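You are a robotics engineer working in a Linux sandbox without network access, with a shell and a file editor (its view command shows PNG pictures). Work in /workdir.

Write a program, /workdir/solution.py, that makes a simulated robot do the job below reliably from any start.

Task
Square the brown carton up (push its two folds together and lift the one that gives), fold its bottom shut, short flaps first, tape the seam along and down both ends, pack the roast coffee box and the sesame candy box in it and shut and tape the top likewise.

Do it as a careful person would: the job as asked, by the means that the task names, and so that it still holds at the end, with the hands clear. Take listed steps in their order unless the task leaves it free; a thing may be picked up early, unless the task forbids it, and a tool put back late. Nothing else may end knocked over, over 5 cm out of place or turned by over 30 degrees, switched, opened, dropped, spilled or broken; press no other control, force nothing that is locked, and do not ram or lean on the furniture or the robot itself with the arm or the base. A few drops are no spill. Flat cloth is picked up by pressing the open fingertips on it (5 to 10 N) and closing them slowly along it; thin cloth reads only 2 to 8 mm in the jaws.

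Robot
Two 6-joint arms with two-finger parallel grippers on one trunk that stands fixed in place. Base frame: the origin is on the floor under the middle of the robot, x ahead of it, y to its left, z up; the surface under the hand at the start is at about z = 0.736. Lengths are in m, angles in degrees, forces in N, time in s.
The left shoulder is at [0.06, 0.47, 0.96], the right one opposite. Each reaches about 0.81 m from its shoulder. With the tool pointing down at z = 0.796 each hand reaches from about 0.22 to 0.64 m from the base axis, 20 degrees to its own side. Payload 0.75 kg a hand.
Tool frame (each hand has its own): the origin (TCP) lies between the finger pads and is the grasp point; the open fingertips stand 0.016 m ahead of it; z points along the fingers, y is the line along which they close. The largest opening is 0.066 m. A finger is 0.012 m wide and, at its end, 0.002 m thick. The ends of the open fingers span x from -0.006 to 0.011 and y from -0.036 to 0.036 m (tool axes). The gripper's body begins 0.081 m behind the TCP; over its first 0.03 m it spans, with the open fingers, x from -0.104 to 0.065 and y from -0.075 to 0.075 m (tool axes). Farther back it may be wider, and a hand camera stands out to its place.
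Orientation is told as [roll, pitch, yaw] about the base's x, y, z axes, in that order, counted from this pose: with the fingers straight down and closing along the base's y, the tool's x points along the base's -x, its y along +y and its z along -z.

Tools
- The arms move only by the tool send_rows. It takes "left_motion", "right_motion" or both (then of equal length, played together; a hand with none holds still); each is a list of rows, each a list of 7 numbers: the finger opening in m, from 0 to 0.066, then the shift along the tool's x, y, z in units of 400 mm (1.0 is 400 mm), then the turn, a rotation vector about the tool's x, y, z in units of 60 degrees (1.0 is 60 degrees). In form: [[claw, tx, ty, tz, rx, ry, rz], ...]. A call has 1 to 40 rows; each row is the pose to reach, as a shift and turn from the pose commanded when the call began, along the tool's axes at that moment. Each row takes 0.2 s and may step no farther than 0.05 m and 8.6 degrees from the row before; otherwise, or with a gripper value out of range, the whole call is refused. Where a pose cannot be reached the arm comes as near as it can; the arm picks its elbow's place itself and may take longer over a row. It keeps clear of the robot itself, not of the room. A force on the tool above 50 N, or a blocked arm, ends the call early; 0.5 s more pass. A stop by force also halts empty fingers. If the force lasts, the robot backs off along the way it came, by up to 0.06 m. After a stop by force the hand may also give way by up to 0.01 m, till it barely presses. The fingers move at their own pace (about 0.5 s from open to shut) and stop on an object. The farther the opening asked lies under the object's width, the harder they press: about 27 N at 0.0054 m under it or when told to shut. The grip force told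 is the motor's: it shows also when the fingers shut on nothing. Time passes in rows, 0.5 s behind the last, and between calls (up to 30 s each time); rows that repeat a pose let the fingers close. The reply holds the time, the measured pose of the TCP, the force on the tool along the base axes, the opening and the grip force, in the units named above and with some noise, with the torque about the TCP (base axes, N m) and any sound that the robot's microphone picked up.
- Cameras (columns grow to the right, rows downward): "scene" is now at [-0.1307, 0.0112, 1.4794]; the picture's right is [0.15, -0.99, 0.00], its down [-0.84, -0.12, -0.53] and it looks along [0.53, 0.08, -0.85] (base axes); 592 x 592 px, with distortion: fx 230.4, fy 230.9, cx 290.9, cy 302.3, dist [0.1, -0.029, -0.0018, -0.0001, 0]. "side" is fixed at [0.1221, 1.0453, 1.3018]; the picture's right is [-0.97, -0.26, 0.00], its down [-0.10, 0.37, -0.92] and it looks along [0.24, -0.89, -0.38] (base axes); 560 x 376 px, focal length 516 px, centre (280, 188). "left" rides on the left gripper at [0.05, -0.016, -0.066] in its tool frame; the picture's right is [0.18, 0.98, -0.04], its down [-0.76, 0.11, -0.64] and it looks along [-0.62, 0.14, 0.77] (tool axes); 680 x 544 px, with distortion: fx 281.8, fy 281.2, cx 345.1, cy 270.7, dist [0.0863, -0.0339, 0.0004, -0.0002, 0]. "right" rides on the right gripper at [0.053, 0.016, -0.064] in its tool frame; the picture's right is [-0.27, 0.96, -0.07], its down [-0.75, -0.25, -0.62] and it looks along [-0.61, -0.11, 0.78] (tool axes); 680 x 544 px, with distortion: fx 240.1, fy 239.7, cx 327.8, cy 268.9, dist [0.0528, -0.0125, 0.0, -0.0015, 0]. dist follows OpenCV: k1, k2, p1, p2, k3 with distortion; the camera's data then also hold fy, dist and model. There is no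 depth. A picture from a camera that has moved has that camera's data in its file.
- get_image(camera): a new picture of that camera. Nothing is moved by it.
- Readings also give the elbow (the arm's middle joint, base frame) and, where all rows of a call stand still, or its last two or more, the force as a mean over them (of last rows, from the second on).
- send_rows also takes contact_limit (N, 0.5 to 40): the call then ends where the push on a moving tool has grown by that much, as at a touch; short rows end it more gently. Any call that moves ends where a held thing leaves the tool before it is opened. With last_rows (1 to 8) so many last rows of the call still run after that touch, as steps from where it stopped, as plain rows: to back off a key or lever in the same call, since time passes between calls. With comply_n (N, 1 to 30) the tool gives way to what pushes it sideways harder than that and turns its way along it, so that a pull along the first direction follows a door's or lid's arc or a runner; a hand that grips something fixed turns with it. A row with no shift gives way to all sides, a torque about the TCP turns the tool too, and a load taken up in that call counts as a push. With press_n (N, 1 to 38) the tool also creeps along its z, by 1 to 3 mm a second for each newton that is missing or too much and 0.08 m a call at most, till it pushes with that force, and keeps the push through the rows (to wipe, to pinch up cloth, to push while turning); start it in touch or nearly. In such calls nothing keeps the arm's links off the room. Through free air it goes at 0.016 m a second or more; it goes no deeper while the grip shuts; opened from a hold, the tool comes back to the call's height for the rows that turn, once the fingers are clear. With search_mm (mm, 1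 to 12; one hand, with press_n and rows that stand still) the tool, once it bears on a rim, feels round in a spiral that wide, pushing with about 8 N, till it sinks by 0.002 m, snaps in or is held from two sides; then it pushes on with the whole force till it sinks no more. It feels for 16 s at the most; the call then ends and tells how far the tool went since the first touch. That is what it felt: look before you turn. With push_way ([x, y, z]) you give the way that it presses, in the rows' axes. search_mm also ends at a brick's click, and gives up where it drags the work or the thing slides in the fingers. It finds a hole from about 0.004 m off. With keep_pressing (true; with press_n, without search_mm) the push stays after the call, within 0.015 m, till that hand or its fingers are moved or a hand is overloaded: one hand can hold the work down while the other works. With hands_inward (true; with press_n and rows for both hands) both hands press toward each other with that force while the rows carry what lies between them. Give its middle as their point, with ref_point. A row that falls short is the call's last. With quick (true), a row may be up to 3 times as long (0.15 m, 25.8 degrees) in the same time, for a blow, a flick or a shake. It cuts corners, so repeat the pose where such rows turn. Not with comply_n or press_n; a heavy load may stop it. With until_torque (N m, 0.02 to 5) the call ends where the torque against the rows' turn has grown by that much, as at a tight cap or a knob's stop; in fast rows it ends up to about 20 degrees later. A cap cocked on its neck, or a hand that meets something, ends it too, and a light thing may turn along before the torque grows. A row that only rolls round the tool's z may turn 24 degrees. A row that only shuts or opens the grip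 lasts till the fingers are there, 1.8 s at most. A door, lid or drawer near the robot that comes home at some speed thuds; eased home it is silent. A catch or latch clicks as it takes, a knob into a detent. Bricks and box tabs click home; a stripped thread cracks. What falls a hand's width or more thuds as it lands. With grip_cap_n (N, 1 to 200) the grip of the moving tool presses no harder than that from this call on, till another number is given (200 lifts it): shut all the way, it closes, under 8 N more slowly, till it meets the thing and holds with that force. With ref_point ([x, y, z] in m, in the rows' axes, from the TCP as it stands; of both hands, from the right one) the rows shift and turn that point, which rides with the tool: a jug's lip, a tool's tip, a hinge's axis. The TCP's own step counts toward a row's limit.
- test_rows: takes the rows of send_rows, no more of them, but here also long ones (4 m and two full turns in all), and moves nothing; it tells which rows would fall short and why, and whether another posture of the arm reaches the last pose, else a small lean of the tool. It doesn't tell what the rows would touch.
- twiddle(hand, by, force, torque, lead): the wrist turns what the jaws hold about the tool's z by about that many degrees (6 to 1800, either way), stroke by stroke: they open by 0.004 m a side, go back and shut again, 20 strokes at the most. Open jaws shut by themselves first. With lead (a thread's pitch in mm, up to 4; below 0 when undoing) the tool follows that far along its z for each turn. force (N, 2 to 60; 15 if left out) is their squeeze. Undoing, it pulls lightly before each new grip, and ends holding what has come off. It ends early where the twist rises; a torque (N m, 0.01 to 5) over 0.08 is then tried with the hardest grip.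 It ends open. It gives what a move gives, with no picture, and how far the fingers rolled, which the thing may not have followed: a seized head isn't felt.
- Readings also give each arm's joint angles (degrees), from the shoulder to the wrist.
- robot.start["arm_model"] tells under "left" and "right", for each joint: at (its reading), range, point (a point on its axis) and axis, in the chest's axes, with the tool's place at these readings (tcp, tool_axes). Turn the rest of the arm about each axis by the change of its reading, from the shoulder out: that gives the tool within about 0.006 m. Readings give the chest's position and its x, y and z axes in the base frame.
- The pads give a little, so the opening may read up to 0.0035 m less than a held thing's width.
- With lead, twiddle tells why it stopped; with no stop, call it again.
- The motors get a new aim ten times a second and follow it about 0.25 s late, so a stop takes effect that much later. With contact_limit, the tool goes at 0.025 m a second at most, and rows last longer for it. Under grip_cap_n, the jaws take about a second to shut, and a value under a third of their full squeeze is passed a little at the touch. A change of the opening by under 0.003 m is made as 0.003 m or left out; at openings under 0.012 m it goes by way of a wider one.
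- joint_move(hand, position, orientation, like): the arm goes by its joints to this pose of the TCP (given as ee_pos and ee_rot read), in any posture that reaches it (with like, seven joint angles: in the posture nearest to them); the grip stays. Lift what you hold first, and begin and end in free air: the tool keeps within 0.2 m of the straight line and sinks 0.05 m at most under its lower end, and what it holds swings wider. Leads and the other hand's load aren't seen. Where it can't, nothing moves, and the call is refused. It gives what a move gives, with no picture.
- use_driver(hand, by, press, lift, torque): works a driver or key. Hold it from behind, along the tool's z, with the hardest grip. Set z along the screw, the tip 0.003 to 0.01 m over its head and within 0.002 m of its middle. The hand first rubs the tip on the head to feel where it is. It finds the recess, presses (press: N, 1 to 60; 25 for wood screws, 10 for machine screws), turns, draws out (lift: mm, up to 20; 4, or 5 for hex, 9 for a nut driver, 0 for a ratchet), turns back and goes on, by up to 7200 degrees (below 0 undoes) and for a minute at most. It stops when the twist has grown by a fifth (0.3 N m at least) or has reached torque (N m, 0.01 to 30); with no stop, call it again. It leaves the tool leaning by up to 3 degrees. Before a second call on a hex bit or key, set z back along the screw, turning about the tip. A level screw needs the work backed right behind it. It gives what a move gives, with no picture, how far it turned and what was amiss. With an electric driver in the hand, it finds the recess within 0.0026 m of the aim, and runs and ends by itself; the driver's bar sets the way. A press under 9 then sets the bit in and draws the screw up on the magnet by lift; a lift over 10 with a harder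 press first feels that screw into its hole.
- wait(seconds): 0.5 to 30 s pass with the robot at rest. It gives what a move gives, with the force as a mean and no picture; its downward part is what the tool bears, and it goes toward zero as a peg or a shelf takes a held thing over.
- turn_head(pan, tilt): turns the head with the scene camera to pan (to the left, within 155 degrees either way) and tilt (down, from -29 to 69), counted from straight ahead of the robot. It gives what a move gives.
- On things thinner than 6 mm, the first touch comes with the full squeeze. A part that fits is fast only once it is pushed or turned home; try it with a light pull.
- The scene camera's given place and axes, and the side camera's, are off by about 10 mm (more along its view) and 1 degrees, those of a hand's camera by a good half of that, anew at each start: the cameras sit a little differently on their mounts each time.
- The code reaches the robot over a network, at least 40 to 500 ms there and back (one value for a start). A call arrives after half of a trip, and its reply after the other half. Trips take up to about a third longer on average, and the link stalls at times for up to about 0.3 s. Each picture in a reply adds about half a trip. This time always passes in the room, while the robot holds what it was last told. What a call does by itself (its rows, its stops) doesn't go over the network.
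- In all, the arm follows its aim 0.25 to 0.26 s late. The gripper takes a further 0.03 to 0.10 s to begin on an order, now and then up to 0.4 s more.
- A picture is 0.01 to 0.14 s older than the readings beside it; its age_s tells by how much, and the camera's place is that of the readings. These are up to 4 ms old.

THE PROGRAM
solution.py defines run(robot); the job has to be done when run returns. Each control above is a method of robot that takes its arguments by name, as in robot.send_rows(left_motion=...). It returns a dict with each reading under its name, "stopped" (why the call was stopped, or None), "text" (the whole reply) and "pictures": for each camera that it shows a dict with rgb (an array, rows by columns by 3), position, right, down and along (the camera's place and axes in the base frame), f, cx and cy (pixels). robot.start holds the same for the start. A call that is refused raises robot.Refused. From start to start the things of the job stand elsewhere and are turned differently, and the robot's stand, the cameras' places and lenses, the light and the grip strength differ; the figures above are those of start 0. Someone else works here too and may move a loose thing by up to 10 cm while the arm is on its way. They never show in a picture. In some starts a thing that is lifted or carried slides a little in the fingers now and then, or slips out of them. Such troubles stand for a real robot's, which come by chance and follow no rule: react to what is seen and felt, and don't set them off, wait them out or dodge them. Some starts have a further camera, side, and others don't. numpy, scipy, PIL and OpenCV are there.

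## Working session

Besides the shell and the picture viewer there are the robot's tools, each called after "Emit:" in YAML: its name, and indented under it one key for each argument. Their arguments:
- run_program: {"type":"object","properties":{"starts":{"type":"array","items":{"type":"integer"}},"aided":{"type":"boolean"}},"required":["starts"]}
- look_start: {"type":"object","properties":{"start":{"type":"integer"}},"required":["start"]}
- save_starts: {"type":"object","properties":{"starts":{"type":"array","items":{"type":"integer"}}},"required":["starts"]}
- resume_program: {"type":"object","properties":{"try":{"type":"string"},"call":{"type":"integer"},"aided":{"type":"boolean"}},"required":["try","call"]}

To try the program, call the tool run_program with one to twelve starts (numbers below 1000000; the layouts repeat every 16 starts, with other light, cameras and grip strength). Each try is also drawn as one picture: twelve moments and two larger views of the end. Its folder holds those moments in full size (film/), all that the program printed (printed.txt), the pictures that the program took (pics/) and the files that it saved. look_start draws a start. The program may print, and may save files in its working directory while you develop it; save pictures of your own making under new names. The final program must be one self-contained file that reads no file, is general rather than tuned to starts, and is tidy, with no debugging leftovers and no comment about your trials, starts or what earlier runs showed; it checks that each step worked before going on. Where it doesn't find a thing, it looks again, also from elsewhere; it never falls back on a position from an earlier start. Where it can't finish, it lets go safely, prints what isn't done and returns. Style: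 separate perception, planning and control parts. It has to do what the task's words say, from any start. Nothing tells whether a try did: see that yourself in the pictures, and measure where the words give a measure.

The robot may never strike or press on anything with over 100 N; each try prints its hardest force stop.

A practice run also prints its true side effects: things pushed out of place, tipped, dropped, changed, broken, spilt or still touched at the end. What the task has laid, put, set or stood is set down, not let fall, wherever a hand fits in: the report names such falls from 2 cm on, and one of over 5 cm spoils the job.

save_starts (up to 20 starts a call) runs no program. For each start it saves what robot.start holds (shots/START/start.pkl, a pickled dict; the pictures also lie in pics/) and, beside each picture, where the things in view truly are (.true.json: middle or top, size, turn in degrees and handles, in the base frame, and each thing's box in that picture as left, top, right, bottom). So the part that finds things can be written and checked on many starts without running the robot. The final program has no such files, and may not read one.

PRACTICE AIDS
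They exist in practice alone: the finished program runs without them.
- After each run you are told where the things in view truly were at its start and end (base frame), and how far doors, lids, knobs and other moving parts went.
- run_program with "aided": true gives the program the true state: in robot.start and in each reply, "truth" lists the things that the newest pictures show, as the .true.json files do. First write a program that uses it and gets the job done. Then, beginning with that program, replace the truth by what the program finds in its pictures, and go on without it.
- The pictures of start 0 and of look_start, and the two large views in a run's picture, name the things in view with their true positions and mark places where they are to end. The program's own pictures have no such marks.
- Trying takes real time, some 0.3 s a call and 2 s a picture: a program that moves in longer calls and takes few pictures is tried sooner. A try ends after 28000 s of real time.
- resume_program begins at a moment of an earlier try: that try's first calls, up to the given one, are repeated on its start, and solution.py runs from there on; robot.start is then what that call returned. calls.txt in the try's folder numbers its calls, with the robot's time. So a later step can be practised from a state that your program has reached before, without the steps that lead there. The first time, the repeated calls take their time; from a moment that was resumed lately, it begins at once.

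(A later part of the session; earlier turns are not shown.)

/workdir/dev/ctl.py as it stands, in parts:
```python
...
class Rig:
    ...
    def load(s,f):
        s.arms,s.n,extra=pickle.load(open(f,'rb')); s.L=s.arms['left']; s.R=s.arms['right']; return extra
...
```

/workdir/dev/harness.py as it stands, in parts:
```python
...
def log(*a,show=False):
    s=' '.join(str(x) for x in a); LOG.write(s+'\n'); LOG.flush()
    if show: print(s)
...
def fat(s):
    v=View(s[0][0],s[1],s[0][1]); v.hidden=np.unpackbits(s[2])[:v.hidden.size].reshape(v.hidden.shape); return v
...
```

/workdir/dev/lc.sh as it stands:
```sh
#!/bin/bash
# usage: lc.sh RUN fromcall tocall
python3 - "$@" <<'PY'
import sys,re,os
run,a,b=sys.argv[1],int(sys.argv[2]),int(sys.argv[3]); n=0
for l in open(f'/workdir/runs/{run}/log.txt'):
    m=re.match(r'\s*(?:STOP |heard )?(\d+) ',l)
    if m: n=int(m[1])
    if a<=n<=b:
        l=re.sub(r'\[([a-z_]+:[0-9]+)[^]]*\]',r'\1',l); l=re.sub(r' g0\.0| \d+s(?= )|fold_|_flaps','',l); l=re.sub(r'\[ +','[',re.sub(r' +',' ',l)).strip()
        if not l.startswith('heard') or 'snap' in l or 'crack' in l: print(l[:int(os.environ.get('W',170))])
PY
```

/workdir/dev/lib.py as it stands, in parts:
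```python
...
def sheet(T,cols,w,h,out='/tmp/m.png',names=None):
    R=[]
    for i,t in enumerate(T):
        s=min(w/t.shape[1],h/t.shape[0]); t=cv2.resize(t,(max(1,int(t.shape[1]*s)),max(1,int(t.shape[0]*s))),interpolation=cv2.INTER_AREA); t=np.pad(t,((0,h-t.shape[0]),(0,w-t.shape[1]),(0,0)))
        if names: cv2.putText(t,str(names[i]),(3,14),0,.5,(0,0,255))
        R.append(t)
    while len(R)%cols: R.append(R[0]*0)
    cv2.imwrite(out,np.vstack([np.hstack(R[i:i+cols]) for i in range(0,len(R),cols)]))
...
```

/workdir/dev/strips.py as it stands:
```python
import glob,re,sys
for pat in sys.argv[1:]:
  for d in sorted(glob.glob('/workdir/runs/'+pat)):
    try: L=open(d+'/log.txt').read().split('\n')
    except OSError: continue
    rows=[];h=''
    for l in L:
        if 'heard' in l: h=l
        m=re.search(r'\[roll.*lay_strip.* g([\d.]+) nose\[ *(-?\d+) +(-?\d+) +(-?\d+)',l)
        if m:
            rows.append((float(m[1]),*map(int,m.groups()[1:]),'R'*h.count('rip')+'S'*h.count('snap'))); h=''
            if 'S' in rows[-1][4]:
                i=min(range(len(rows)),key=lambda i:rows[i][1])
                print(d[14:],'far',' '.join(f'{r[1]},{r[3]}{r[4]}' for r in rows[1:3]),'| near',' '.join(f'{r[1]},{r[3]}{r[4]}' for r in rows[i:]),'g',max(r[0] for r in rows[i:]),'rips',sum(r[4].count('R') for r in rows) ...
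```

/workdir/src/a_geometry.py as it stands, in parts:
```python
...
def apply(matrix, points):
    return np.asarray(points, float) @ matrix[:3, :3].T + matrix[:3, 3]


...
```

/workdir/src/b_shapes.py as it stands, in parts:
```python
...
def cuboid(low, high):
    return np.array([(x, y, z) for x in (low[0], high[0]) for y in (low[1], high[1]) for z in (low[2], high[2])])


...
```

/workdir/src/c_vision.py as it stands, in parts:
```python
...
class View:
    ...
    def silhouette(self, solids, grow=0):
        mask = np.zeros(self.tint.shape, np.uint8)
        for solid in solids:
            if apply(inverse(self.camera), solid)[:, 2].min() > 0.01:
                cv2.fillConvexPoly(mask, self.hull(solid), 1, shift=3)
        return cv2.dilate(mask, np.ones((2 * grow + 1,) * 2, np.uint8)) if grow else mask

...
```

Emit:
run_program:
  starts: [48,58,59,60,61,62,63,67,72,73]
  aided: true

```text
start 48: the program ran to its end; ended at 1248 s after 612 calls; force stops 0; side effects: none; picture: runs/094_start48/film.png
truly, at the start (base frame, m): roast coffee box middle [0.576, 0.081, 0.768], turned -14.0 degrees; brown carton inside top [0.383, -0.102, 0.815], turned -112.0 degrees; sesame candy box middle [0.372, 0.085, 0.758], turned -21.0 degrees; brown carton back wall middle [0.366, -0.257, 0.747], turned to 178.0 degrees (shut 90.0, open 0.0); brown carton back bottom flap middle [0.284, -0.223, 0.747], turned to 0.0 degrees (shut 90.0, open 0.0); brown carton right wall middle [0.353, -0.29, 0.741], turned to 2.0 degrees (shut 90.0, open 0.0); brown carton right bottom flap middle [0.275, -0.257, 0.741], turned to -0.0 degrees (shut 90.0, open 0.0); brown carton back top flap middle [0.449, -0.291, 0.747], turned to 0.0 degrees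 (shut 90.0, open 0.0); brown carton front bottom flap middle [0.342, -0.085, 0.738], turned to 0.0 degrees (shut 90.0, open 0.0); brown carton right top flap middle [0.431, -0.322, 0.741], turned to -0.0 degrees (shut 90.0, open 0.0); brown carton left wall middle [0.437, -0.086, 0.744], turned to 2.0 degrees (shut 90.0, open 0.0); brown carton left bottom flap middle [0.359, -0.054, 0.744], turned to 0.0 degrees (shut 90.0, open 0.0); brown carton front top flap middle [0.506, -0.153, 0.738], turned to 0.0 degrees (shut 90.0, open 0.0); brown carton left top flap middle [0.516, -0.119, 0.744], turned to 0.0 degrees (shut 90.0, open 0.0); yellow lantern pane middle [0.6, 0.912, 0.791], turned -97.0 degrees; carton leaflet middle [0.728, -0.26, 0.869], turned -95.0 degrees
truly, at the end (base frame, m): brown carton middle [0.356, -0.129, 0.789], turned 155.0 degrees; roast coffee box middle [0.319, -0.03, 0.776], turned -111.0 degrees; brown carton inside top [0.388, -0.06, 0.744], turned 155.0 degrees; sesame candy box middle [0.394, -0.064, 0.763], turned -114.0 degrees; red tape gun middle [0.414, -0.542, 0.765], turned -40.0 degrees
truly, parts that move: brown carton back wall turns from 90 (shut) to 0 (open) degrees: 178 at the start, 45 to 178 on the way, 92.3 at the end; brown carton back bottom flap turns from 90 (shut) to 0 (open) degrees: 0 at the start, -22.5 to 90.7 on the way, 90 at the end; brown carton right wall turns from 90 (shut) to 0 (open) degrees: 2 at the start, 2 to 135 on the way, 87.7 at the end; brown carton right bottom flap turns from 90 (shut) to 0 (open) degrees: -0 at the start, -0.8 to 107.8 on the way, 89.7 at the end; brown carton back top flap turns from 90 (shut) to 0 (open) degrees: 0 at the start, -24.2 to 90.5 on the way, 90.3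 at the end; brown carton front bottom flap turns from 90 (shut) to 0 (open) degrees: 0 at the start, -82.2 to 90.3 on the way, 90.1 at the end; brown carton right top flap turns from 90 (shut) to 0 (open) degrees: -0 at the start, -0 to 104.2 on the way, 90 at the end; brown carton left wall turns from 90 (shut) to 0 (open) degrees: 2 at the start, 2 to 135 on the way, 87.7 at the end
reached park 612 1247.5

start 58: the program ran to its end; ended at 1088 s after 663 calls; force stops 0; side effects: none; picture: runs/094_start58/film.png
truly, at the start (base frame, m): brown carton middle [0.313, 0.001, 0.746], turned -93.0 degrees; roast coffee box middle [0.466, 0.203, 0.773], turned -127.0 degrees; brown carton inside top [0.269, 0.003, 0.823], turned -93.0 degrees; sesame candy box middle [0.344, 0.19, 0.764], turned -109.0 degrees; brown carton back wall middle [0.306, -0.149, 0.756], turned to 178.0 degrees (shut 90.0, open 0.0); brown carton back bottom flap middle [0.217, -0.145, 0.756], turned to 0.0 degrees (shut 90.0, open 0.0); brown carton left wall middle [0.315, 0.036, 0.753], turned to 2.0 degrees (shut 90.0, open 0.0); brown carton front bottom flap middle [0.225, 0.005, 0.746], turned to 0.0 degrees (shut 90.0, open 0.0); brown carton left bottom flap middle [0.23, 0.04, 0.753], turned to 0.0 degrees (shut 90.0, open 0.0); brown carton back top flap middle [0.395, -0.153, 0.756], turned to 0.0 degrees (shut 90.0, open 0.0); brown carton front top flap middle [0.402, -0.004, 0.746], turned to 0.0 degrees (shut 90.0, open 0.0); brown carton left top flap middle [0.4, 0.032, 0.753], turned to 0.0 degrees (shut 90.0, open 0.0); carton leaflet middle [0.656, -0.028, 0.877], turned -97.0 degrees
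truly, at the end (base frame, m): brown carton middle [0.354, -0.137, 0.797], turned 154.0 degrees; roast coffee box middle [0.323, -0.036, 0.781], turned 67.0 degrees; brown carton inside top [0.387, -0.068, 0.752], turned 154.0 degrees; sesame candy box middle [0.399, -0.067, 0.767], turned -115.0 degrees; red tape gun middle [0.511, -0.457, 0.774], turned -28.0 degrees
truly, parts that move: brown carton back wall turns from 90 (shut) to 0 (open) degrees: 178 at the start, 45 to 178 on the way, 91 at the end; brown carton back bottom flap turns from 90 (shut) to 0 (open) degrees: 0 at the start, -25.1 to 90.7 on the way, 90 at the end; brown carton left wall turns from 90 (shut) to 0 (open) degrees: 2 at the start, 2 to 135 on the way, 89 at the end; brown carton front bottom flap turns from 90 (shut) to 0 (open) degrees: 0 at the start, -83.9 to 90.3 on the way, 90 at the end; brown carton left bottom flap turns from 90 (shut) to 0 (open) degrees: 0 at the start, -5 to 105.1 on the way, 89.7 at the end; brown carton back top flap turns from 90 (shut) to 0 (open) degrees: 0 at the start, -26.5 to 90.7 on the way, 90.3 at the end; brown carton front top flap turns from 90 (shut) to 0 (open) degrees: 0 at the start, -83.2 to 90.3 on the way, 90.3 at the end; brown carton left top flap turns from 90 (shut) to 0 (open) degrees: 0 at the start, 0 to 105.5 on the way, 90 at the end
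STOP 100 swing:126<travel:133<put_box:241 stopped in row 19 (left hand): the held thing left the tool; the commanded pose is now the measured one
101 Trying again, because stopped in row 19 (left hand): the held thing left the tool; the com
STOP 423 swing:126<travel:133<pack:772 heard: thud stopped in row 6 (left hand): the held thing left the tool; the commanded pose is now the measured one
424 Trying again, because stopped in row 6 (left hand): the held thing left the tool; the comm
reached park 663 1088.3

start 59: the program ran to its end; ended at 1167 s after 624 calls; force stops 0; side effects: none; picture: runs/094_start59/film.png
truly, at the start (base frame, m): brown carton middle [0.49, -0.175, 0.734], turned -79.0 degrees; roast coffee box middle [0.435, 0.082, 0.763], turned 145.0 degrees; brown carton inside top [0.446, -0.183, 0.81], turned -79.0 degrees; sesame candy box middle [0.325, 0.111, 0.752], turned 56.0 degrees; brown carton back bottom flap middle [0.43, -0.338, 0.743], turned to 0.0 degrees (shut 90.0, open 0.0); brown carton front bottom flap middle [0.403, -0.191, 0.734], turned to 0.0 degrees (shut 90.0, open 0.0); brown carton left bottom flap middle [0.4, -0.156, 0.74], turned to 0.0 degrees (shut 90.0, open 0.0); brown carton right bottom flap middle [0.44, -0.372, 0.736], turned to -0.0 degrees (shut 90.0, open 0.0); brown carton back wall middle [0.517, -0.322, 0.743], turned to 178.0 degrees (shut 90.0, open 0.0); brown carton left wall middle [0.483, -0.14, 0.74], turned to 2.0 degrees (shut 90.0, open 0.0); brown carton right wall middle [0.524, -0.357, 0.736], turned to 2.0 degrees (shut 90.0, open 0.0); brown carton back top flap middle [0.605, -0.306, 0.743], turned to 0.0 degrees (shut 90.0, open 0.0); brown carton front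 top flap middle [0.577, -0.158, 0.734], turned to 0.0 degrees (shut 90.0, open 0.0); brown carton left top flap middle [0.567, -0.124, 0.74], turned to 0.0 degrees (shut 90.0, open 0.0); red tape gun middle [0.512, -0.513, 0.761], turned -25.0 degrees
truly, at the end (base frame, m): brown carton middle [0.366, -0.146, 0.784], turned 153.0 degrees; roast coffee box middle [0.329, -0.041, 0.77], turned 67.0 degrees; brown carton inside top [0.401, -0.077, 0.74], turned 153.0 degrees; sesame candy box middle [0.406, -0.077, 0.758], turned 63.0 degrees; red tape gun middle [0.516, -0.516, 0.761], turned -25.0 degrees
truly, parts that move: brown carton back bottom flap turns from 90 (shut) to 0 (open) degrees: 0 at the start, -25 to 90.8 on the way, 90 at the end; brown carton front bottom flap turns from 90 (shut) to 0 (open) degrees: 0 at the start, -83.2 to 90.3 on the way, 90 at the end; brown carton left bottom flap turns from 90 (shut) to 0 (open) degrees: 0 at the start, -5 to 103.1 on the way, 89.7 at the end; brown carton right bottom flap turns from 90 (shut) to 0 (open) degrees: -0 at the start, -1 to 107.8 on the way, 89.7 at the end; brown carton back wall turns from 90 (shut) to 0 (open) degrees: 178 at the start, 45 to 178 on the way, 92.5 at the end; brown carton left wall turns from 90 (shut) to 0 (open) degrees: 2 at the start, 2 to 135 on the way, 87.5 at the end; brown carton right wall turns from 90 (shut) to 0 (open) degrees: 2 at the start, 2 to 135 on the way, 87.5 at the end; brown carton back top flap turns from 90 (shut) to 0 (open) degrees: 0 at the start, -25.1 to 90.5 on the way, 90.3 at the end
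75 Trying again, because the fingers came down on something
reached park 624 1166.4

start 60: the program ran to its end; ended at 1212 s after 811 calls; force stops 0; side effects: none; picture: runs/094_start60/film.png
truly, at the start (base frame, m): roast coffee box middle [0.406, 0.014, 0.776], turned 104.0 degrees; brown carton inside top [0.577, -0.158, 0.824], turned 177.0 degrees; sesame candy box middle [0.517, 0.035, 0.766], turned 172.0 degrees; yellow lantern pane middle [0.485, 0.833, 0.806], turned -89.0 degrees; red lantern pane middle [0.542, 0.834, 0.806], turned -89.0 degrees; brown carton right wall middle [0.39, -0.194, 0.75], turned to 2.0 degrees (shut 90.0, open 0.0); brown carton back wall middle [0.425, -0.196, 0.756], turned to 178.0 degrees (shut 90.0, open 0.0); brown carton right bottom flap middle [0.394, -0.109, 0.75], turned to -0.0 degrees (shut 90.0, open 0.0); brown carton back bottom flap middle [0.429, -0.107, 0.756], turned to 0.0 degrees (shut 90.0, open 0.0); brown carton right top flap middle [0.386, -0.279, 0.75], turned to -0.0 degrees (shut 90.0, open 0.0); brown carton back top flap middle [0.421, -0.284, 0.756], turned to 0.0 degrees (shut 90.0, open 0.0); green lantern pane middle [0.596, 0.835, 0.806], turned -89.0 degrees; red lantern pane middle [0.48, 0.933, 0.806], turned -89.0 degrees; pine pane holder middle [0.54, 0.884, 0.758], turned -89.0 degrees; green lantern pane middle [0.537, 0.934, 0.806], turned -89.0 degrees; yellow lantern pane middle [0.595, 0.935, 0.806], turned -89.0 degrees
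truly, at the end (base frame, m): brown carton middle [0.351, -0.142, 0.798], turned 152.0 degrees; roast coffee box middle [0.328, -0.036, 0.783], turned 63.0 degrees; brown carton inside top [0.386, -0.074, 0.753], turned 152.0 degrees; sesame candy box middle [0.396, -0.08, 0.771], turned 63.0 degrees; red tape gun middle [0.461, -0.626, 0.774], turned -24.0 degrees; yellow lantern pane middle [0.485, 0.833, 0.806], turned -89.0 degrees
truly, parts that move: brown carton right wall turns from 90 (shut) to 0 (open) degrees: 2 at the start, 2 to 135 on the way, 87.8 at the end; brown carton back wall turns from 90 (shut) to 0 (open) degrees: 178 at the start, 45 to 178 on the way, 92.2 at the end; brown carton right bottom flap turns from 90 (shut) to 0 (open) degrees: -0 at the start, -0.5 to 104.6 on the way, 89.7 at the end; brown carton back bottom flap turns from 90 (shut) to 0 (open) degrees: 0 at the start, -25.8 to 90.7 on the way, 90 at the end; brown carton right top flap turns from 90 (shut) to 0 (open) degrees: -0 at the start, -0.1 to 101.3 on the way, 90 at the end; brown carton back top flap turns from 90 (shut) to 0 (open) degrees: 0 at the start, -27.2 to 90.5 on the way, 90.3 at the end; brown carton front bottom flap turns from 90 (shut) to 0 (open) degrees: 0 at the start, -83.4 to 90.3 on the way, 90 at the end; brown carton front top flap turns from 90 (shut) to 0 (open) degrees: 0 at the start, -83.3 to 90.3 on the way, 90.3 at the end
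218 Trying again, because the flat carton does not follow the fingers
reached park 811 1211.8

start 61: the program ran to its end; ended at 1019 s after 619 calls; force stops 0; side effects: none; picture: runs/094_start61/film.png
truly, at the start (base frame, m): brown carton middle [0.439, 0.001, 0.751], turned -82.0 degrees; roast coffee box middle [0.279, 0.153, 0.779], turned -69.0 degrees; brown carton inside top [0.394, -0.005, 0.828], turned -82.0 degrees; sesame candy box middle [0.445, 0.181, 0.769], turned 12.0 degrees; brown carton front bottom flap middle [0.351, -0.011, 0.751], turned to 0.0 degrees (shut 90.0, open 0.0); brown carton left bottom flap middle [0.35, 0.024, 0.758], turned to 0.0 degrees (shut 90.0, open 0.0); brown carton back bottom flap middle [0.371, -0.16, 0.76], turned to 0.0 degrees (shut 90.0, open 0.0); brown carton left wall middle [0.434, 0.036, 0.758], turned to 2.0 degrees (shut 90.0, open 0.0); brown carton back wall middle [0.459, -0.148, 0.76], turned to 178.0 degrees (shut 90.0, open 0.0); brown carton left top flap middle [0.518, 0.047, 0.758], turned to 0.0 degrees (shut 90.0, open 0.0); brown carton front top flap middle [0.527, 0.013, 0.751], turned to 0.0 degrees (shut 90.0, open 0.0); brown carton back top flap middle [0.547, -0.135, 0.76], turned to 0.0 degrees (shut 90.0, open 0.0)
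truly, at the end (base frame, m): brown carton middle [0.355, -0.142, 0.802], turned 152.0 degrees; roast coffee box middle [0.324, -0.039, 0.786], turned -114.0 degrees; sesame candy box middle [0.397, -0.075, 0.773], turned -117.0 degrees; red tape gun middle [0.455, -0.439, 0.779], turned 40.0 degrees
truly, parts that move: brown carton front bottom flap turns from 90 (shut) to 0 (open) degrees: 0 at the start, -82.9 to 90.3 on the way, 90 at the end; brown carton left bottom flap turns from 90 (shut) to 0 (open) degrees: 0 at the start, -5 to 103.4 on the way, 89.7 at the end; brown carton back bottom flap turns from 90 (shut) to 0 (open) degrees: 0 at the start, -23.8 to 90.5 on the way, 90 at the end; brown carton left wall turns from 90 (shut) to 0 (open) degrees: 2 at the start, 2 to 135 on the way, 87.6 at the end; brown carton back wall turns from 90 (shut) to 0 (open) degrees: 178 at the start, 45 to 178 on the way, 92.4 at the end; brown carton left top flap turns from 90 (shut) to 0 (open) degrees: 0 at the start, 0 to 102.6 on the way, 90 at the end; brown carton front top flap turns from 90 (shut) to 0 (open) degrees: 0 at the start, -83 to 90.3 on the way, 90.3 at the end; brown carton back top flap turns from 90 (shut) to 0 (open) degrees: 0 at the start, -25.6 to 90.5 on the way, 90.3 at the end
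reached park 619 1019.4

start 62: the program ran to its end; ended at 1222 s after 623 calls; force stops 0; side effects: none; picture: runs/094_start62/film.png
truly, at the start (base frame, m): brown carton middle [0.327, -0.134, 0.738], turned -95.0 degrees; roast coffee box middle [0.301, 0.06, 0.766], turned -4.0 degrees; brown carton inside top [0.282, -0.13, 0.814], turned -95.0 degrees; sesame candy box middle [0.468, -0.005, 0.756], turned -4.0 degrees; brown carton back wall middle [0.314, -0.283, 0.747], turned to 178.0 degrees (shut 90.0, open 0.0); brown carton back top flap middle [0.402, -0.291, 0.747], turned to 0.0 degrees (shut 90.0, open 0.0); brown carton back bottom flap middle [0.225, -0.275, 0.747], turned to 0.0 degrees (shut 90.0, open 0.0); brown carton front top flap middle [0.415, -0.141, 0.738], turned to 0.0 degrees (shut 90.0, open 0.0); brown carton left wall middle [0.33, -0.099, 0.744], turned to 2.0 degrees (shut 90.0, open 0.0); brown carton left top flap middle [0.415, -0.106, 0.744], turned to 0.0 degrees (shut 90.0, open 0.0); brown carton front bottom flap middle [0.238, -0.126, 0.738], turned to 0.0 degrees (shut 90.0, open 0.0); brown carton left bottom flap middle [0.245, -0.091, 0.744], turned to 0.0 degrees (shut 90.0, open 0.0)
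truly, at the end (base frame, m): brown carton middle [0.361, -0.138, 0.788], turned 155.0 degrees; roast coffee box middle [0.329, -0.035, 0.773], turned -111.0 degrees; brown carton inside top [0.394, -0.069, 0.744], turned 155.0 degrees; sesame candy box middle [0.401, -0.068, 0.759], turned -115.0 degrees; red tape gun middle [0.443, -0.596, 0.765], turned -9.0 degrees; yellow lantern pane middle [0.443, 0.827, 0.796], turned -90.0 degrees; red lantern pane middle [0.5, 0.827, 0.796], turned -90.0 degrees
truly, parts that move: brown carton back wall turns from 90 (shut) to 0 (open) degrees: 178 at the start, 45 to 178 on the way, 92.6 at the end; brown carton back top flap turns from 90 (shut) to 0 (open) degrees: 0 at the start, -25.3 to 90.5 on the way, 90.3 at the end; brown carton back bottom flap turns from 90 (shut) to 0 (open) degrees: 0 at the start, -23.1 to 90.5 on the way, 90 at the end; brown carton front top flap turns from 90 (shut) to 0 (open) degrees: 0 at the start, -82.5 to 90.3 on the way, 90.2 at the end; brown carton left wall turns from 90 (shut) to 0 (open) degrees: 2 at the start, 2 to 135 on the way, 87.4 at the end; brown carton left top flap turns from 90 (shut) to 0 (open) degrees: 0 at the start, -0.8 to 102.7 on the way, 90 at the end; brown carton front bottom flap turns from 90 (shut) to 0 (open) degrees: 0 at the start, -82.1 to 90.3 on the way, 90 at the end; brown carton left bottom flap turns from 90 (shut) to 0 (open) degrees: 0 at the start, -4.8 to 103.3 on the way, 89.7 at the end
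reached park 623 1221.4

start 63: the program ran to its end; ended at 1082 s after 691 calls; force stops 0; side effects: none; picture: runs/094_start63/film.png
truly, at the start (base frame, m): brown carton middle [0.38, -0.029, 0.747], turned -83.0 degrees; roast coffee box middle [0.384, 0.143, 0.776], turned -139.0 degrees; brown carton inside top [0.335, -0.034, 0.824], turned -83.0 degrees; sesame candy box middle [0.259, 0.225, 0.766], turned 88.0 degrees; brown carton front bottom flap middle [0.292, -0.039, 0.747], turned to 0.0 degrees (shut 90.0, open 0.0); brown carton back wall middle [0.398, -0.177, 0.756], turned to 178.0 degrees (shut 90.0, open 0.0); brown carton left bottom flap middle [0.291, -0.004, 0.753], turned to 0.0 degrees (shut 90.0, open 0.0); brown carton back bottom flap middle [0.309, -0.188, 0.756], turned to 0.0 degrees (shut 90.0, open 0.0); brown carton left wall middle [0.376, 0.006, 0.753], turned to 2.0 degrees (shut 90.0, open 0.0); brown carton front top flap middle [0.468, -0.018, 0.747], turned to 0.0 degrees (shut 90.0, open 0.0); brown carton left top flap middle [0.46, 0.016, 0.753], turned to 0.0 degrees (shut 90.0, open 0.0); brown carton back top flap middle [0.486, -0.167, 0.756], turned to 0.0 degrees (shut 90.0, open 0.0); red tape gun middle [0.509, -0.432, 0.774], turned 60.0 degrees
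truly, at the end (base frame, m): brown carton middle [0.357, -0.131, 0.798], turned 155.0 degrees; roast coffee box middle [0.327, -0.026, 0.783], turned 66.0 degrees; brown carton inside top [0.389, -0.062, 0.753], turned 155.0 degrees; sesame candy box middle [0.397, -0.062, 0.769], turned 66.0 degrees; red tape gun middle [0.511, -0.44, 0.774], turned 58.0 degrees
truly, parts that move: brown carton front bottom flap turns from 90 (shut) to 0 (open) degrees: 0 at the start, -83.4 to 90.3 on the way, 90 at the end; brown carton back wall turns from 90 (shut) to 0 (open) degrees: 178 at the start, 45 to 178 on the way, 91.2 at the end; brown carton left bottom flap turns from 90 (shut) to 0 (open) degrees: 0 at the start, -5 to 104.5 on the way, 89.7 at the end; brown carton back bottom flap turns from 90 (shut) to 0 (open) degrees: 0 at the start, -25 to 90.6 on the way, 90 at the end; brown carton left wall turns from 90 (shut) to 0 (open) degrees: 2 at the start, 2 to 135 on the way, 88.8 at the end; brown carton front top flap turns from 90 (shut) to 0 (open) degrees: 0 at the start, -82.8 to 90.3 on the way, 90.3 at the end; brown carton left top flap turns from 90 (shut) to 0 (open) degrees: 0 at the start, -0.7 to 105.2 on the way, 90 at the end; brown carton back top flap turns from 90 (shut) to 0 (open) degrees: 0 at the start, -26.4 to 90.6 on the way, 90.3 at the end
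STOP 290 swing:126<travel:133<bring_gun:584 heard: thud stopped in row 31 (right hand): the held thing left the tool; the commanded pose is now the measured one
291 Trying again, because stopped in row 31 (right hand): the held thing left the tool; the co
STOP 452 swing:126<travel:133<pack:772 heard: thud stopped in row 8 (left hand): the held thing left the tool; the commanded pose is now the measured one
453 Trying again, because stopped in row 8 (left hand): the held thing left the tool; the comm
reached park 691 1081.6

start 67: the program ran to its end; ended at 982 s after 627 calls; force stops 0; side effects: none; picture: runs/094_start67/film.png
truly, at the start (base frame, m): brown carton middle [0.497, 0.006, 0.736], turned -99.0 degrees; roast coffee box middle [0.394, 0.18, 0.766], turned 160.0 degrees; brown carton inside top [0.453, 0.013, 0.813], turned -99.0 degrees; sesame candy box middle [0.571, 0.158, 0.755], turned 174.0 degrees; brown carton back bottom flap middle [0.386, -0.128, 0.745], turned to 0.0 degrees (shut 90.0, open 0.0); brown carton back wall middle [0.473, -0.142, 0.745], turned to 178.0 degrees (shut 90.0, open 0.0); brown carton front bottom flap middle [0.41, 0.02, 0.736], turned to 0.0 degrees (shut 90.0, open 0.0); brown carton left bottom flap middle [0.419, 0.054, 0.742], turned to 0.0 degrees (shut 90.0, open 0.0); brown carton left wall middle [0.503, 0.041, 0.742], turned to 2.0 degrees (shut 90.0, open 0.0); brown carton back top flap middle [0.561, -0.156, 0.745], turned to 0.0 degrees (shut 90.0, open 0.0); brown carton front top flap middle [0.585, -0.008, 0.736], turned to 0.0 degrees (shut 90.0, open 0.0); brown carton left top flap middle [0.587, 0.027, 0.742], turned to 0.0 degrees (shut 90.0, open 0.0)
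truly, at the end (base frame, m): brown carton middle [0.372, -0.146, 0.787], turned 152.0 degrees; roast coffee box middle [0.352, -0.041, 0.773], turned 64.0 degrees; sesame candy box middle [0.423, -0.08, 0.761], turned 61.0 degrees; red tape gun middle [0.554, -0.416, 0.763], turned -27.0 degrees
truly, parts that move: brown carton back bottom flap turns from 90 (shut) to 0 (open) degrees: 0 at the start, -24.9 to 90.6 on the way, 90 at the end; brown carton back wall turns from 90 (shut) to 0 (open) degrees: 178 at the start, 45 to 178 on the way, 92.6 at the end; brown carton front bottom flap turns from 90 (shut) to 0 (open) degrees: 0 at the start, -82.9 to 90.3 on the way, 90 at the end; brown carton left bottom flap turns from 90 (shut) to 0 (open) degrees: 0 at the start, -5.1 to 104.4 on the way, 89.7 at the end; brown carton left wall turns from 90 (shut) to 0 (open) degrees: 2 at the start, 2 to 135 on the way, 87.4 at the end; brown carton back top flap turns from 90 (shut) to 0 (open) degrees: 0 at the start, -26.3 to 90.6 on the way, 90.3 at the end; brown carton front top flap turns from 90 (shut) to 0 (open) degrees: 0 at the start, -83.2 to 90.3 on the way, 90.3 at the end; brown carton left top flap turns from 90 (shut) to 0 (open) degrees: 0 at the start, -0.3 to 105.5 on the way, 90 at the end
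STOP 219 fold_short_flaps:459<fold:509 stopped in row 1 (left hand): the held thing left the tool; the commanded pose is now the measured one
454 Trying again, because the sesame candy box is not in the carton
reached park 627 982.3

start 72: the program ran to its end; ended at 1134 s after 663 calls; force stops 0; side effects: none; picture: runs/094_start72/film.png
truly, at the start (base frame, m): brown carton middle [0.355, -0.161, 0.733], turned -106.0 degrees; roast coffee box middle [0.484, 0.013, 0.759], turned -1.0 degrees; brown carton inside top [0.312, -0.149, 0.809], turned -106.0 degrees; sesame candy box middle [0.359, 0.098, 0.75], turned 5.0 degrees; brown carton back wall middle [0.313, -0.305, 0.742], turned to 178.0 degrees (shut 90.0, open 0.0); brown carton back top flap middle [0.399, -0.329, 0.742], turned to 0.0 degrees (shut 90.0, open 0.0); brown carton back bottom flap middle [0.228, -0.281, 0.742], turned to 0.0 degrees (shut 90.0, open 0.0); brown carton front top flap middle [0.44, -0.185, 0.733], turned to 0.0 degrees (shut 90.0, open 0.0); brown carton left wall middle [0.364, -0.127, 0.739], turned to 2.0 degrees (shut 90.0, open 0.0); brown carton left top flap middle [0.446, -0.15, 0.739], turned to 0.0 degrees (shut 90.0, open 0.0); brown carton front bottom flap middle [0.269, -0.136, 0.733], turned to 0.0 degrees (shut 90.0, open 0.0); brown carton left bottom flap middle [0.283, -0.104, 0.739], turned to 0.0 degrees (shut 90.0, open 0.0); red tape gun middle [0.355, -0.547, 0.76], turned 5.0 degrees; carton leaflet middle [0.701, -0.285, 0.864], turned -92.0 degrees
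truly, at the end (base frame, m): brown carton middle [0.349, -0.128, 0.783], turned 155.0 degrees; roast coffee box middle [0.318, -0.032, 0.766], turned -114.0 degrees; brown carton inside top [0.381, -0.058, 0.739], turned 155.0 degrees; sesame candy box middle [0.392, -0.056, 0.753], turned -115.0 degrees; red tape gun middle [0.363, -0.543, 0.76], turned 4.0 degrees
truly, parts that move: brown carton back wall turns from 90 (shut) to 0 (open) degrees: 178 at the start, 45 to 178 on the way, 91.6 at the end; brown carton back top flap turns from 90 (shut) to 0 (open) degrees: 0 at the start, -26.2 to 90.5 on the way, 90.3 at the end; brown carton back bottom flap turns from 90 (shut) to 0 (open) degrees: 0 at the start, -25.4 to 90.7 on the way, 90 at the end; brown carton front top flap turns from 90 (shut) to 0 (open) degrees: 0 at the start, -83.4 to 90.3 on the way, 90.3 at the end; brown carton left wall turns from 90 (shut) to 0 (open) degrees: 2 at the start, 2 to 135 on the way, 88.4 at the end; brown carton left top flap turns from 90 (shut) to 0 (open) degrees: 0 at the start, -0.9 to 104.1 on the way, 90 at the end; brown carton front bottom flap turns from 90 (shut) to 0 (open) degrees: 0 at the start, -82.6 to 90.3 on the way, 90 at the end; brown carton left bottom flap turns from 90 (shut) to 0 (open) degrees: 0 at the start, -5 to 102.2 on the way, 89.7 at the end
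STOP 78 take_box:223<set_aside:254<make_room:194 stopped in row 3 (left hand): the held thing left the tool; the commanded pose is now the measured one
79 Trying again, because stopped in row 3 (left hand): the held thing left the tool; the comm
reached park 663 1133.8

start 73: the program ran to its end; ended at 1096 s after 623 calls; force stops 0; side effects: none; picture: runs/094_start73/film.png
truly, at the start (base frame, m): brown carton middle [0.375, -0.104, 0.739], turned -29.0 degrees; roast coffee box middle [0.578, 0.057, 0.766], turned 120.0 degrees; brown carton inside top [0.353, -0.143, 0.816], turned -29.0 degrees; sesame candy box middle [0.268, 0.178, 0.757], turned -150.0 degrees; brown carton front bottom flap middle [0.332, -0.182, 0.739], turned to 0.0 degrees (shut 90.0, open 0.0); brown carton left bottom flap middle [0.303, -0.161, 0.746], turned to 0.0 degrees (shut 90.0, open 0.0); brown carton back bottom flap middle [0.464, -0.254, 0.749], turned to 0.0 degrees (shut 90.0, open 0.0); brown carton left wall middle [0.344, -0.087, 0.746], turned to 2.0 degrees (shut 90.0, open 0.0); brown carton back wall middle [0.506, -0.176, 0.749], turned to 178.0 degrees (shut 90.0, open 0.0); brown carton right bottom flap middle [0.496, -0.267, 0.742], turned to -0.0 degrees (shut 90.0, open 0.0); yellow lantern pane middle [0.363, 0.955, 0.797], turned -88.0 degrees; red lantern pane middle [0.419, 0.957, 0.797], turned -88.0 degrees; brown carton left top flap middle [0.385, -0.012, 0.746], turned to 0.0 degrees (shut 90.0, open 0.0); brown carton front top flap middle [0.418, -0.026, 0.739], turned to 0.0 degrees (shut 90.0, open 0.0); brown carton back top flap middle [0.549, -0.098, 0.749], turned to 0.0 degrees (shut 90.0, open 0.0);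 green lantern pane middle [0.475, 0.959, 0.797], turned -88.0 degrees
truly, at the end (base frame, m): brown carton middle [0.351, -0.129, 0.79], turned 153.0 degrees; roast coffee box middle [0.325, -0.027, 0.773], turned 63.0 degrees; brown carton inside top [0.386, -0.061, 0.745], turned 153.0 degrees; sesame candy box middle [0.396, -0.059, 0.76], turned -117.0 degrees; red tape gun middle [0.481, -0.528, 0.767], turned 45.0 degrees
truly, parts that move: brown carton front bottom flap turns from 90 (shut) to 0 (open) degrees: 0 at the start, -82.1 to 90.3 on the way, 90 at the end; brown carton left bottom flap turns from 90 (shut) to 0 (open) degrees: 0 at the start, -5 to 105.3 on the way, 89.7 at the end; brown carton back bottom flap turns from 90 (shut) to 0 (open) degrees: 0 at the start, -22.4 to 90.7 on the way, 90 at the end; brown carton left wall turns from 90 (shut) to 0 (open) degrees: 2 at the start, 2 to 135 on the way, 89.6 at the end; brown carton back wall turns from 90 (shut) to 0 (open) degrees: 178 at the start, 45 to 178 on the way, 90.4 at the end; brown carton right bottom flap turns from 90 (shut) to 0 (open) degrees: -0 at the start, -1.2 to 104.6 on the way, 89.7 at the end; brown carton left top flap turns from 90 (shut) to 0 (open) degrees: 0 at the start, -1.5 to 102.4 on the way, 90 at the end; brown carton front top flap turns from 90 (shut) to 0 (open) degrees: 0 at the start, -81.7 to 90.3 on the way, 90.3 at the end
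77 Trying again, because the fingers missed the roast coffee box
reached park 623 1096.0
```

```bash
cd /workdir && rm -rf src_094 && cp -r src src_094; cd dev && python3 ends.py '094*' | cut -c1-150 | tail -22; cd ..; grep -H share runs/094*/log.txt | sed 's/runs.//;s/.log.txt//' | cut -c1-90
```

```text
094_start48 near 64 far 58 near 102 far 98
094_start58 near 74 far 52 near 104 far 102
094_start59 near 41 far 58 near 102 far 105
094_start60 near 62 far 57 near 103 far 96
094_start61 near 73 far 60 near 103 far 101
094_start62 near 62 far 55 near 103 far 99
094_start63 near 72 far 58 near 103 far 105
094_start67 near 62 far 58 near 110 far 77
094_start72 near 67 far 59 near 104 far 100
094_start73 near 61 far 58 near 103 far 102
094_start48:share roast coffee box [0.0, 0.206]
094_start48:share sesame candy box [0.024, 0.231]
094_start58:share roast coffee box [0.0, 0.0]
094_start58:share roast coffee box [0.0, 0.148]
094_start58:share sesame candy box [0.06, 0.164]
094_start59:share roast coffee box [0.0, 0.157]
094_start59:share sesame candy box [0.086, 0.151]
094_start60:share roast coffee box [0.0, 0.173]
094_start60:share sesame candy box [0.056, 0.256]
094_start61:share roast coffee box [0.0, 0.182]
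094_start61:share sesame candy box [0.036, 0.177]
094_start62:share roast coffee box [0.0, 0.145]
094_start62:share sesame candy box [0.051, 0.161]
094_start63:share roast coffee box [0.0, 0.0]
094_start63:share roast coffee box [0.0, 0.131]
094_start63:share sesame candy box [0.092, 0.154]
094_start67:share roast coffee box [0.0, 0.219]
094_start67:share sesame candy box [0.008, 0.341]
094_start67:share sesame candy box [0.011, 0.338]
094_start72:share roast coffee box [0.0, 0.131]
094_start72:share sesame candy box [0.067, 0.175]
094_start73:share roast coffee box [0.0, 0.162]
094_start73:share sesame candy box [0.01, 0.189]
```

View /tmp/m.png

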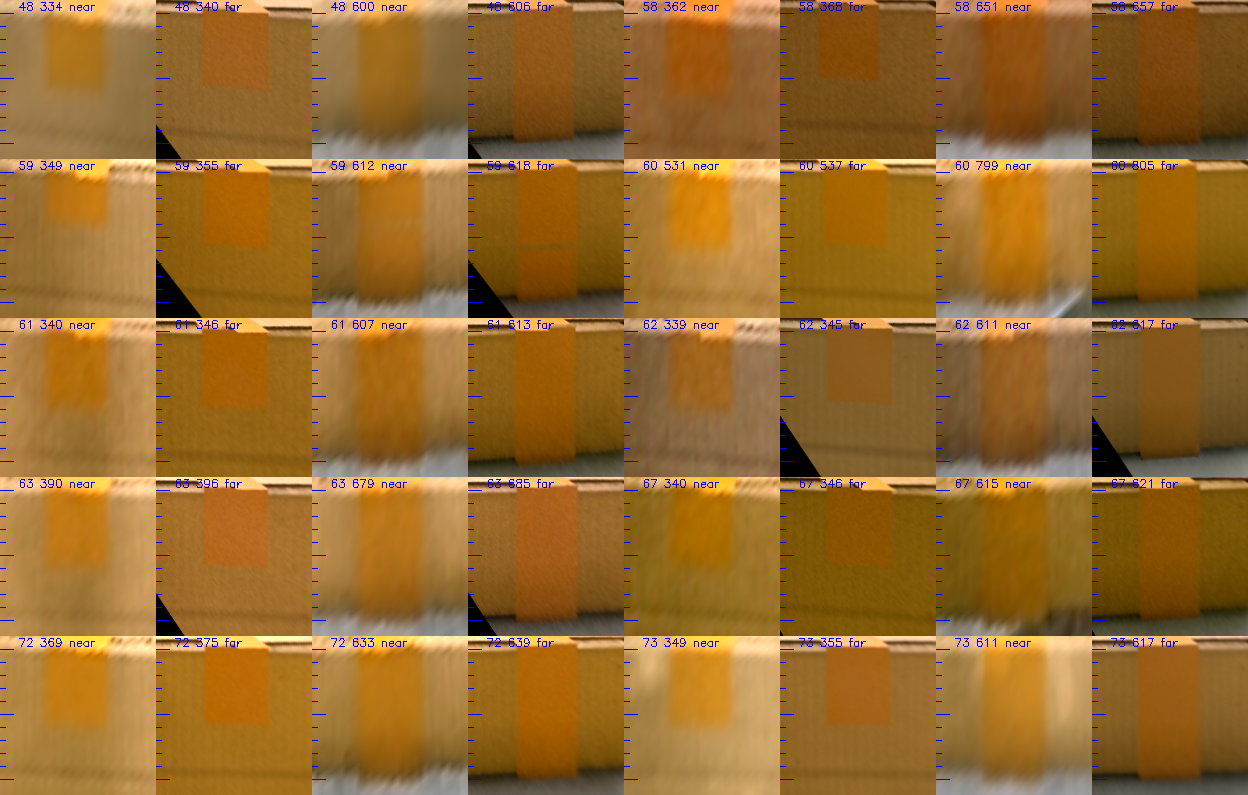

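View /workdir/runs/094_start67/film.png

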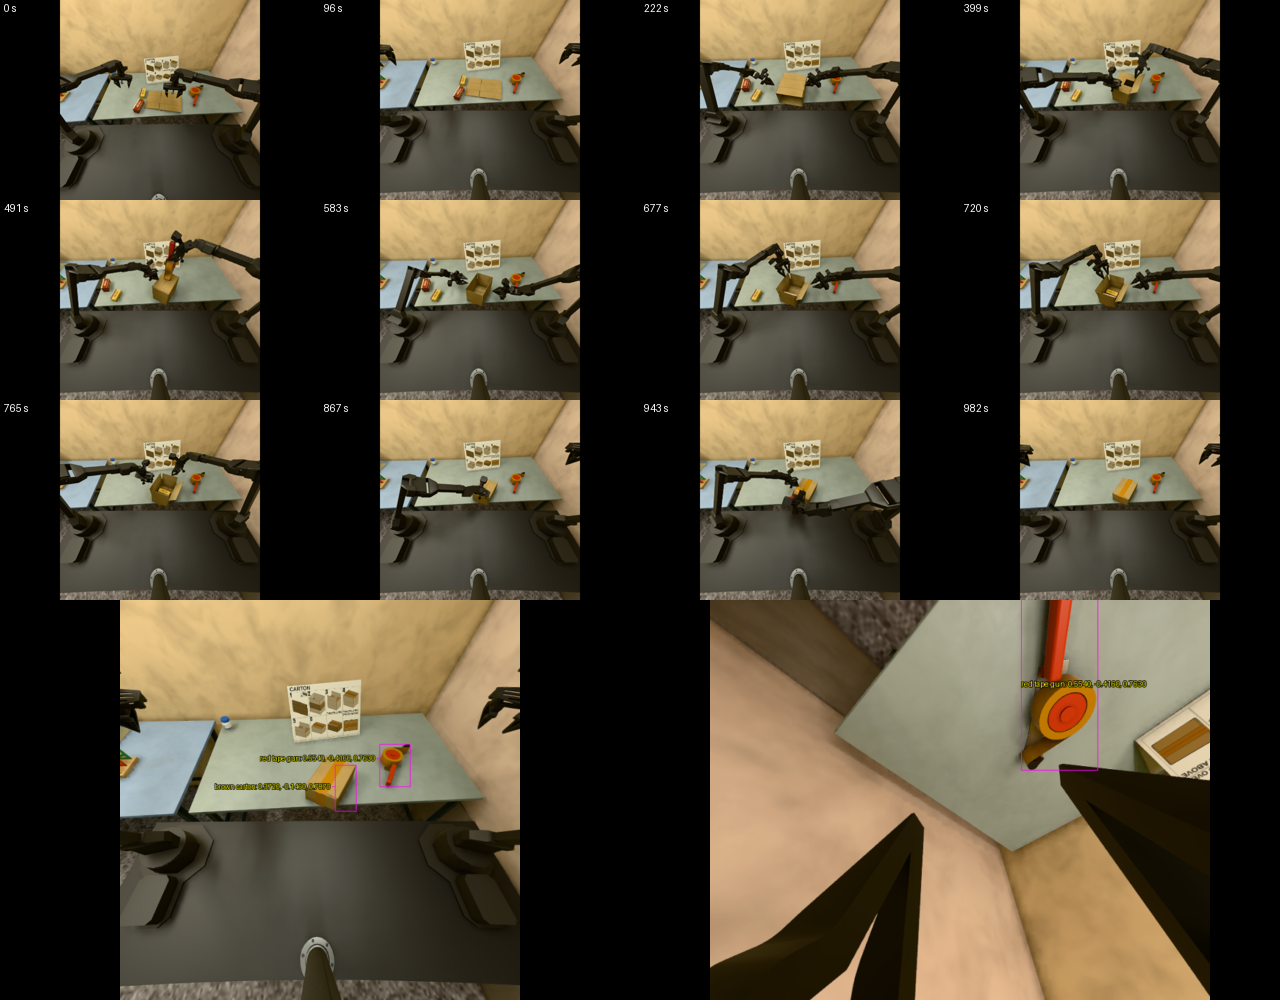

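```bash
cd /workdir/dev && cat > inside.py <<'E'
from harness import *
import glob
T=[];N=[]
for r in sys.argv[1:]:
  F=sorted(glob.glob(f'/workdir/runs/{r}/in*.pkl'))
  for f in F[-1:]:
    s,c=pickle.load(open(f,'rb')); v=fat(s)
    m=v.silhouette([apply(c.middle, cuboid((-0.1, -0.06, -0.02), (0.1, 0.06, 0)))])
    im=(v.rgb[...,::-1]*170).clip(0,255).astype(np.uint8).copy()
    cv2.drawContours(im,cv2.findContours(m,0,1)[0],-1,(255,0,0)); x,y,w,h=cv2.boundingRect(m)
    b=cv2.GaussianBlur(v.rgb,(0,0),1.5)+0.02
    e=b@np.array([1,-2,1]); e-=np.median(e[m>0])
    g=np.log(b[...,1]/b[...,0]); 
    cr=lambda a:a[max(0,y-20):y+h+20,max(0,x-20):x+w+20]
    T+=[cr(im),cr(cv2.applyColorMap((128-e*500).clip(0,255).astype(np.uint8),2)),cr(cv2.applyColorMap(((g+0.4)*500+128).clip(0,255).astype(np.uint8),2))]; N+=[f[14:],'','']
sheet(T,6,240,200,names=N)
E
python3 inside.py 094_start67 094_start73 094_start48 094_start59 094_start61 094_start58 092_start44 092_start50; python3 strips.py '094_start59' | cut -c1-330
```

```text
094_start59 far 120,-45R 120,-18R | near -131,-11 -125,-24R -119,-36 -119,-35 -120,-36S g 21.6 rips 14
094_start59 far 120,-44R 119,-14R | near -129,-12 -126,-21R -125,-33 -125,-37 -126,-37S g 21.9 rips 12
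```

View /tmp/m.png

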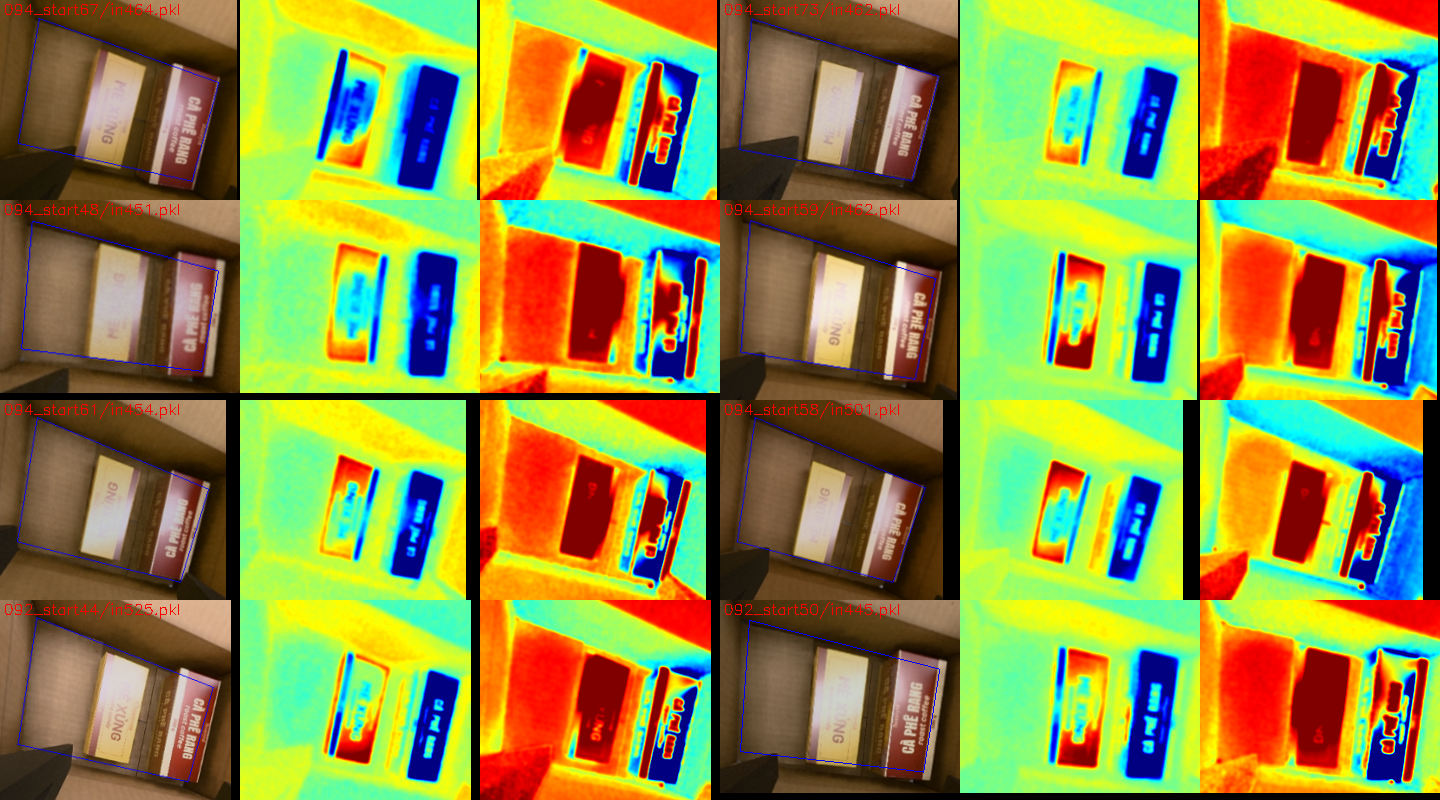

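```bash
cd /workdir/dev && cat > _a.py <<'E'
from harness import *
import glob
R={'pos':[],'neg':[]}
for d in sorted(glob.glob('/workdir/runs/0[89]*')):
    F=sorted(glob.glob(d+'/in*.pkl'))
    if not F: continue
    L=[l for l in open(d+'/log.txt') if l.startswith('share')]
    for f,l in zip(F,L):
        s,c=pickle.load(open(f,'rb')); v=fat(s)
        inside = v.silhouette([apply(c.middle, cuboid((-0.1, -0.06, -0.02), (0.1, 0.06, 0)))]) > v.hidden
        b=cv2.GaussianBlur(v.rgb, (0, 0), 0.8)[inside]
        e=b@np.array([1,-2,1]); e-=np.median(e); br=b[:,1]/np.median(b[:,1])
        R['pos' if 'candy' in l else 'neg'].append([np.mean(e<-t) for t in (.14,.12,.1,.08)]+[np.mean((e<-t)&(br>1.7)) for t in (.1,.08,.06,.04)])
for k,v in R.items(): v=np.sort(v,0); print(k,len(v)); print(v[:3] if k=='pos' else v[-3:])
E
python3 _a.py; cd ..; W=150 dev/lc.sh 094_start73 69 77;  W=170 dev/lc.sh 094_start60 108 330 | grep "see_flat\|Trying" | cut -c1-110 | grep -v slide_flat
```

```text
pos 34
[[0.    0.    0.    0.    0.    0.    0.    0.   ]
 [0.    0.    0.    0.    0.    0.    0.    0.   ]
 [0.    0.009 0.034 0.05  0.    0.    0.    0.   ]]
neg 34
[[0.    0.001 0.014 0.04  0.001 0.004 0.01  0.015]
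 [0.    0.005 0.017 0.043 0.002 0.009 0.013 0.019]
 [0.001 0.006 0.027 0.061 0.011 0.015 0.022 0.027]]
69 see_box set_aside:248 roast [0.588 0.059 0.736] 122 err [6 -2 -1] 1.2 size [-3 -1 -1] sup [0.81, 0.75, 0.15, 0.17, 0.88, 0.56] 0.5s
70 swing:126 l [561 98 872] lag[0 3 -2] F[-6 3 1] g66.0
73 see_box take_box:209 roast [0.585 0.058 0.736] 121 err [3 -3 0] -0.4 size [1 2 1] sup [0.88, 0.78] 0.3s
74 take_box:217 l [576 77 823] lag[-2 -1 -2] F[-8 5 1] g66.0
75 take_box:218 l [581 63 795] lag[0 0 1] F[-7 6 1] g66.0
76 take_box:218 l [584 58 785] lag[0 0 1] F[-8 7 1] g66.0
77 take_box:219 l [586 57 786] lag[-2 2 0] F[3 -2 0]
77 Trying again, because the fingers missed the roast coffee box
109 see_flat lay_out:300 [0.582 -0.192 0.742] 178.5 err [0 0 0] -0.1 sup [1.0, 0.92] 0.3s
127 see_flat lay_out:300 [0.518 -0.085 0.742] -160.3 err [2 0 0] 0.1 sup [0.96, 0.87] 0.2s
145 see_flat lay_out:300 [0.435 0.034 0.742] -130.1 err [3 1 0] -0.7 sup [0.96, 0.94] 0.2s
160 see_flat lay_out:300 [0.445 0.047 0.742] -128.9 err [3 0 0] -0.5 sup [0.99, 0.87] 0.2s
175 see_flat lay_out:300 [0.448 0.053 0.742] -128.2 err [3 0 0] -0.8 sup [0.98, 0.89] 0.2s
190 see_flat lay_out:300 [0.451 0.06 0.742] -127.0 err [2 0 0] -0.6 sup [0.99, 0.92] 0.2s
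205 see_flat lay_out:300 [0.464 0.075 0.742] -126.5 err [3 -1 0] -0.1 sup [0.99, 0.87] 0.3s
218 Trying again, because the flat carton does not follow the fingers
227 see_flat lay_out:300 [0.468 0.08 0.742] -126.3 err [3 -1 0] 0.1 sup [1.0, 0.88] 0.2s
243 see_flat lay_out:300 [0.482 0.096 0.742] -126.2 err [2 -2 0] 0.2 sup [0.97, 0.8] 0.2s
258 see_flat lay_out:300 [0.485 0.099 0.742] -126.2 err [2 -1 0] -0.8 sup [0.99, 0.81] 0.3s
273 see_flat lay_out:300 [0.498 0.115 0.742] -126.5 err [2 -2 0] -0.1 sup [0.98, 0.8] 0.2s
288 see_flat lay_out:300 [0.503 0.121 0.742] -126.5 err [2 -2 0] -0.1 sup [0.99, 0.79] 0.3s
303 see_flat lay_out:300 [0.504 0.122 0.742] -126.4 err [2 -2 0] -0.0 sup [0.99, 0.87] 0.2s
321 see_flat lay_out:300 [0.398 0.039 0.742] -99.4 err [3 0 0] -0.0 sup [0.99, 0.88] 0.3s
327 see_flat squeeze_folds:311 [0.397 0.041 0.742] -98.8 err [2 2 0] 0.6 sup [0.85, 0.45] 0.6s
```

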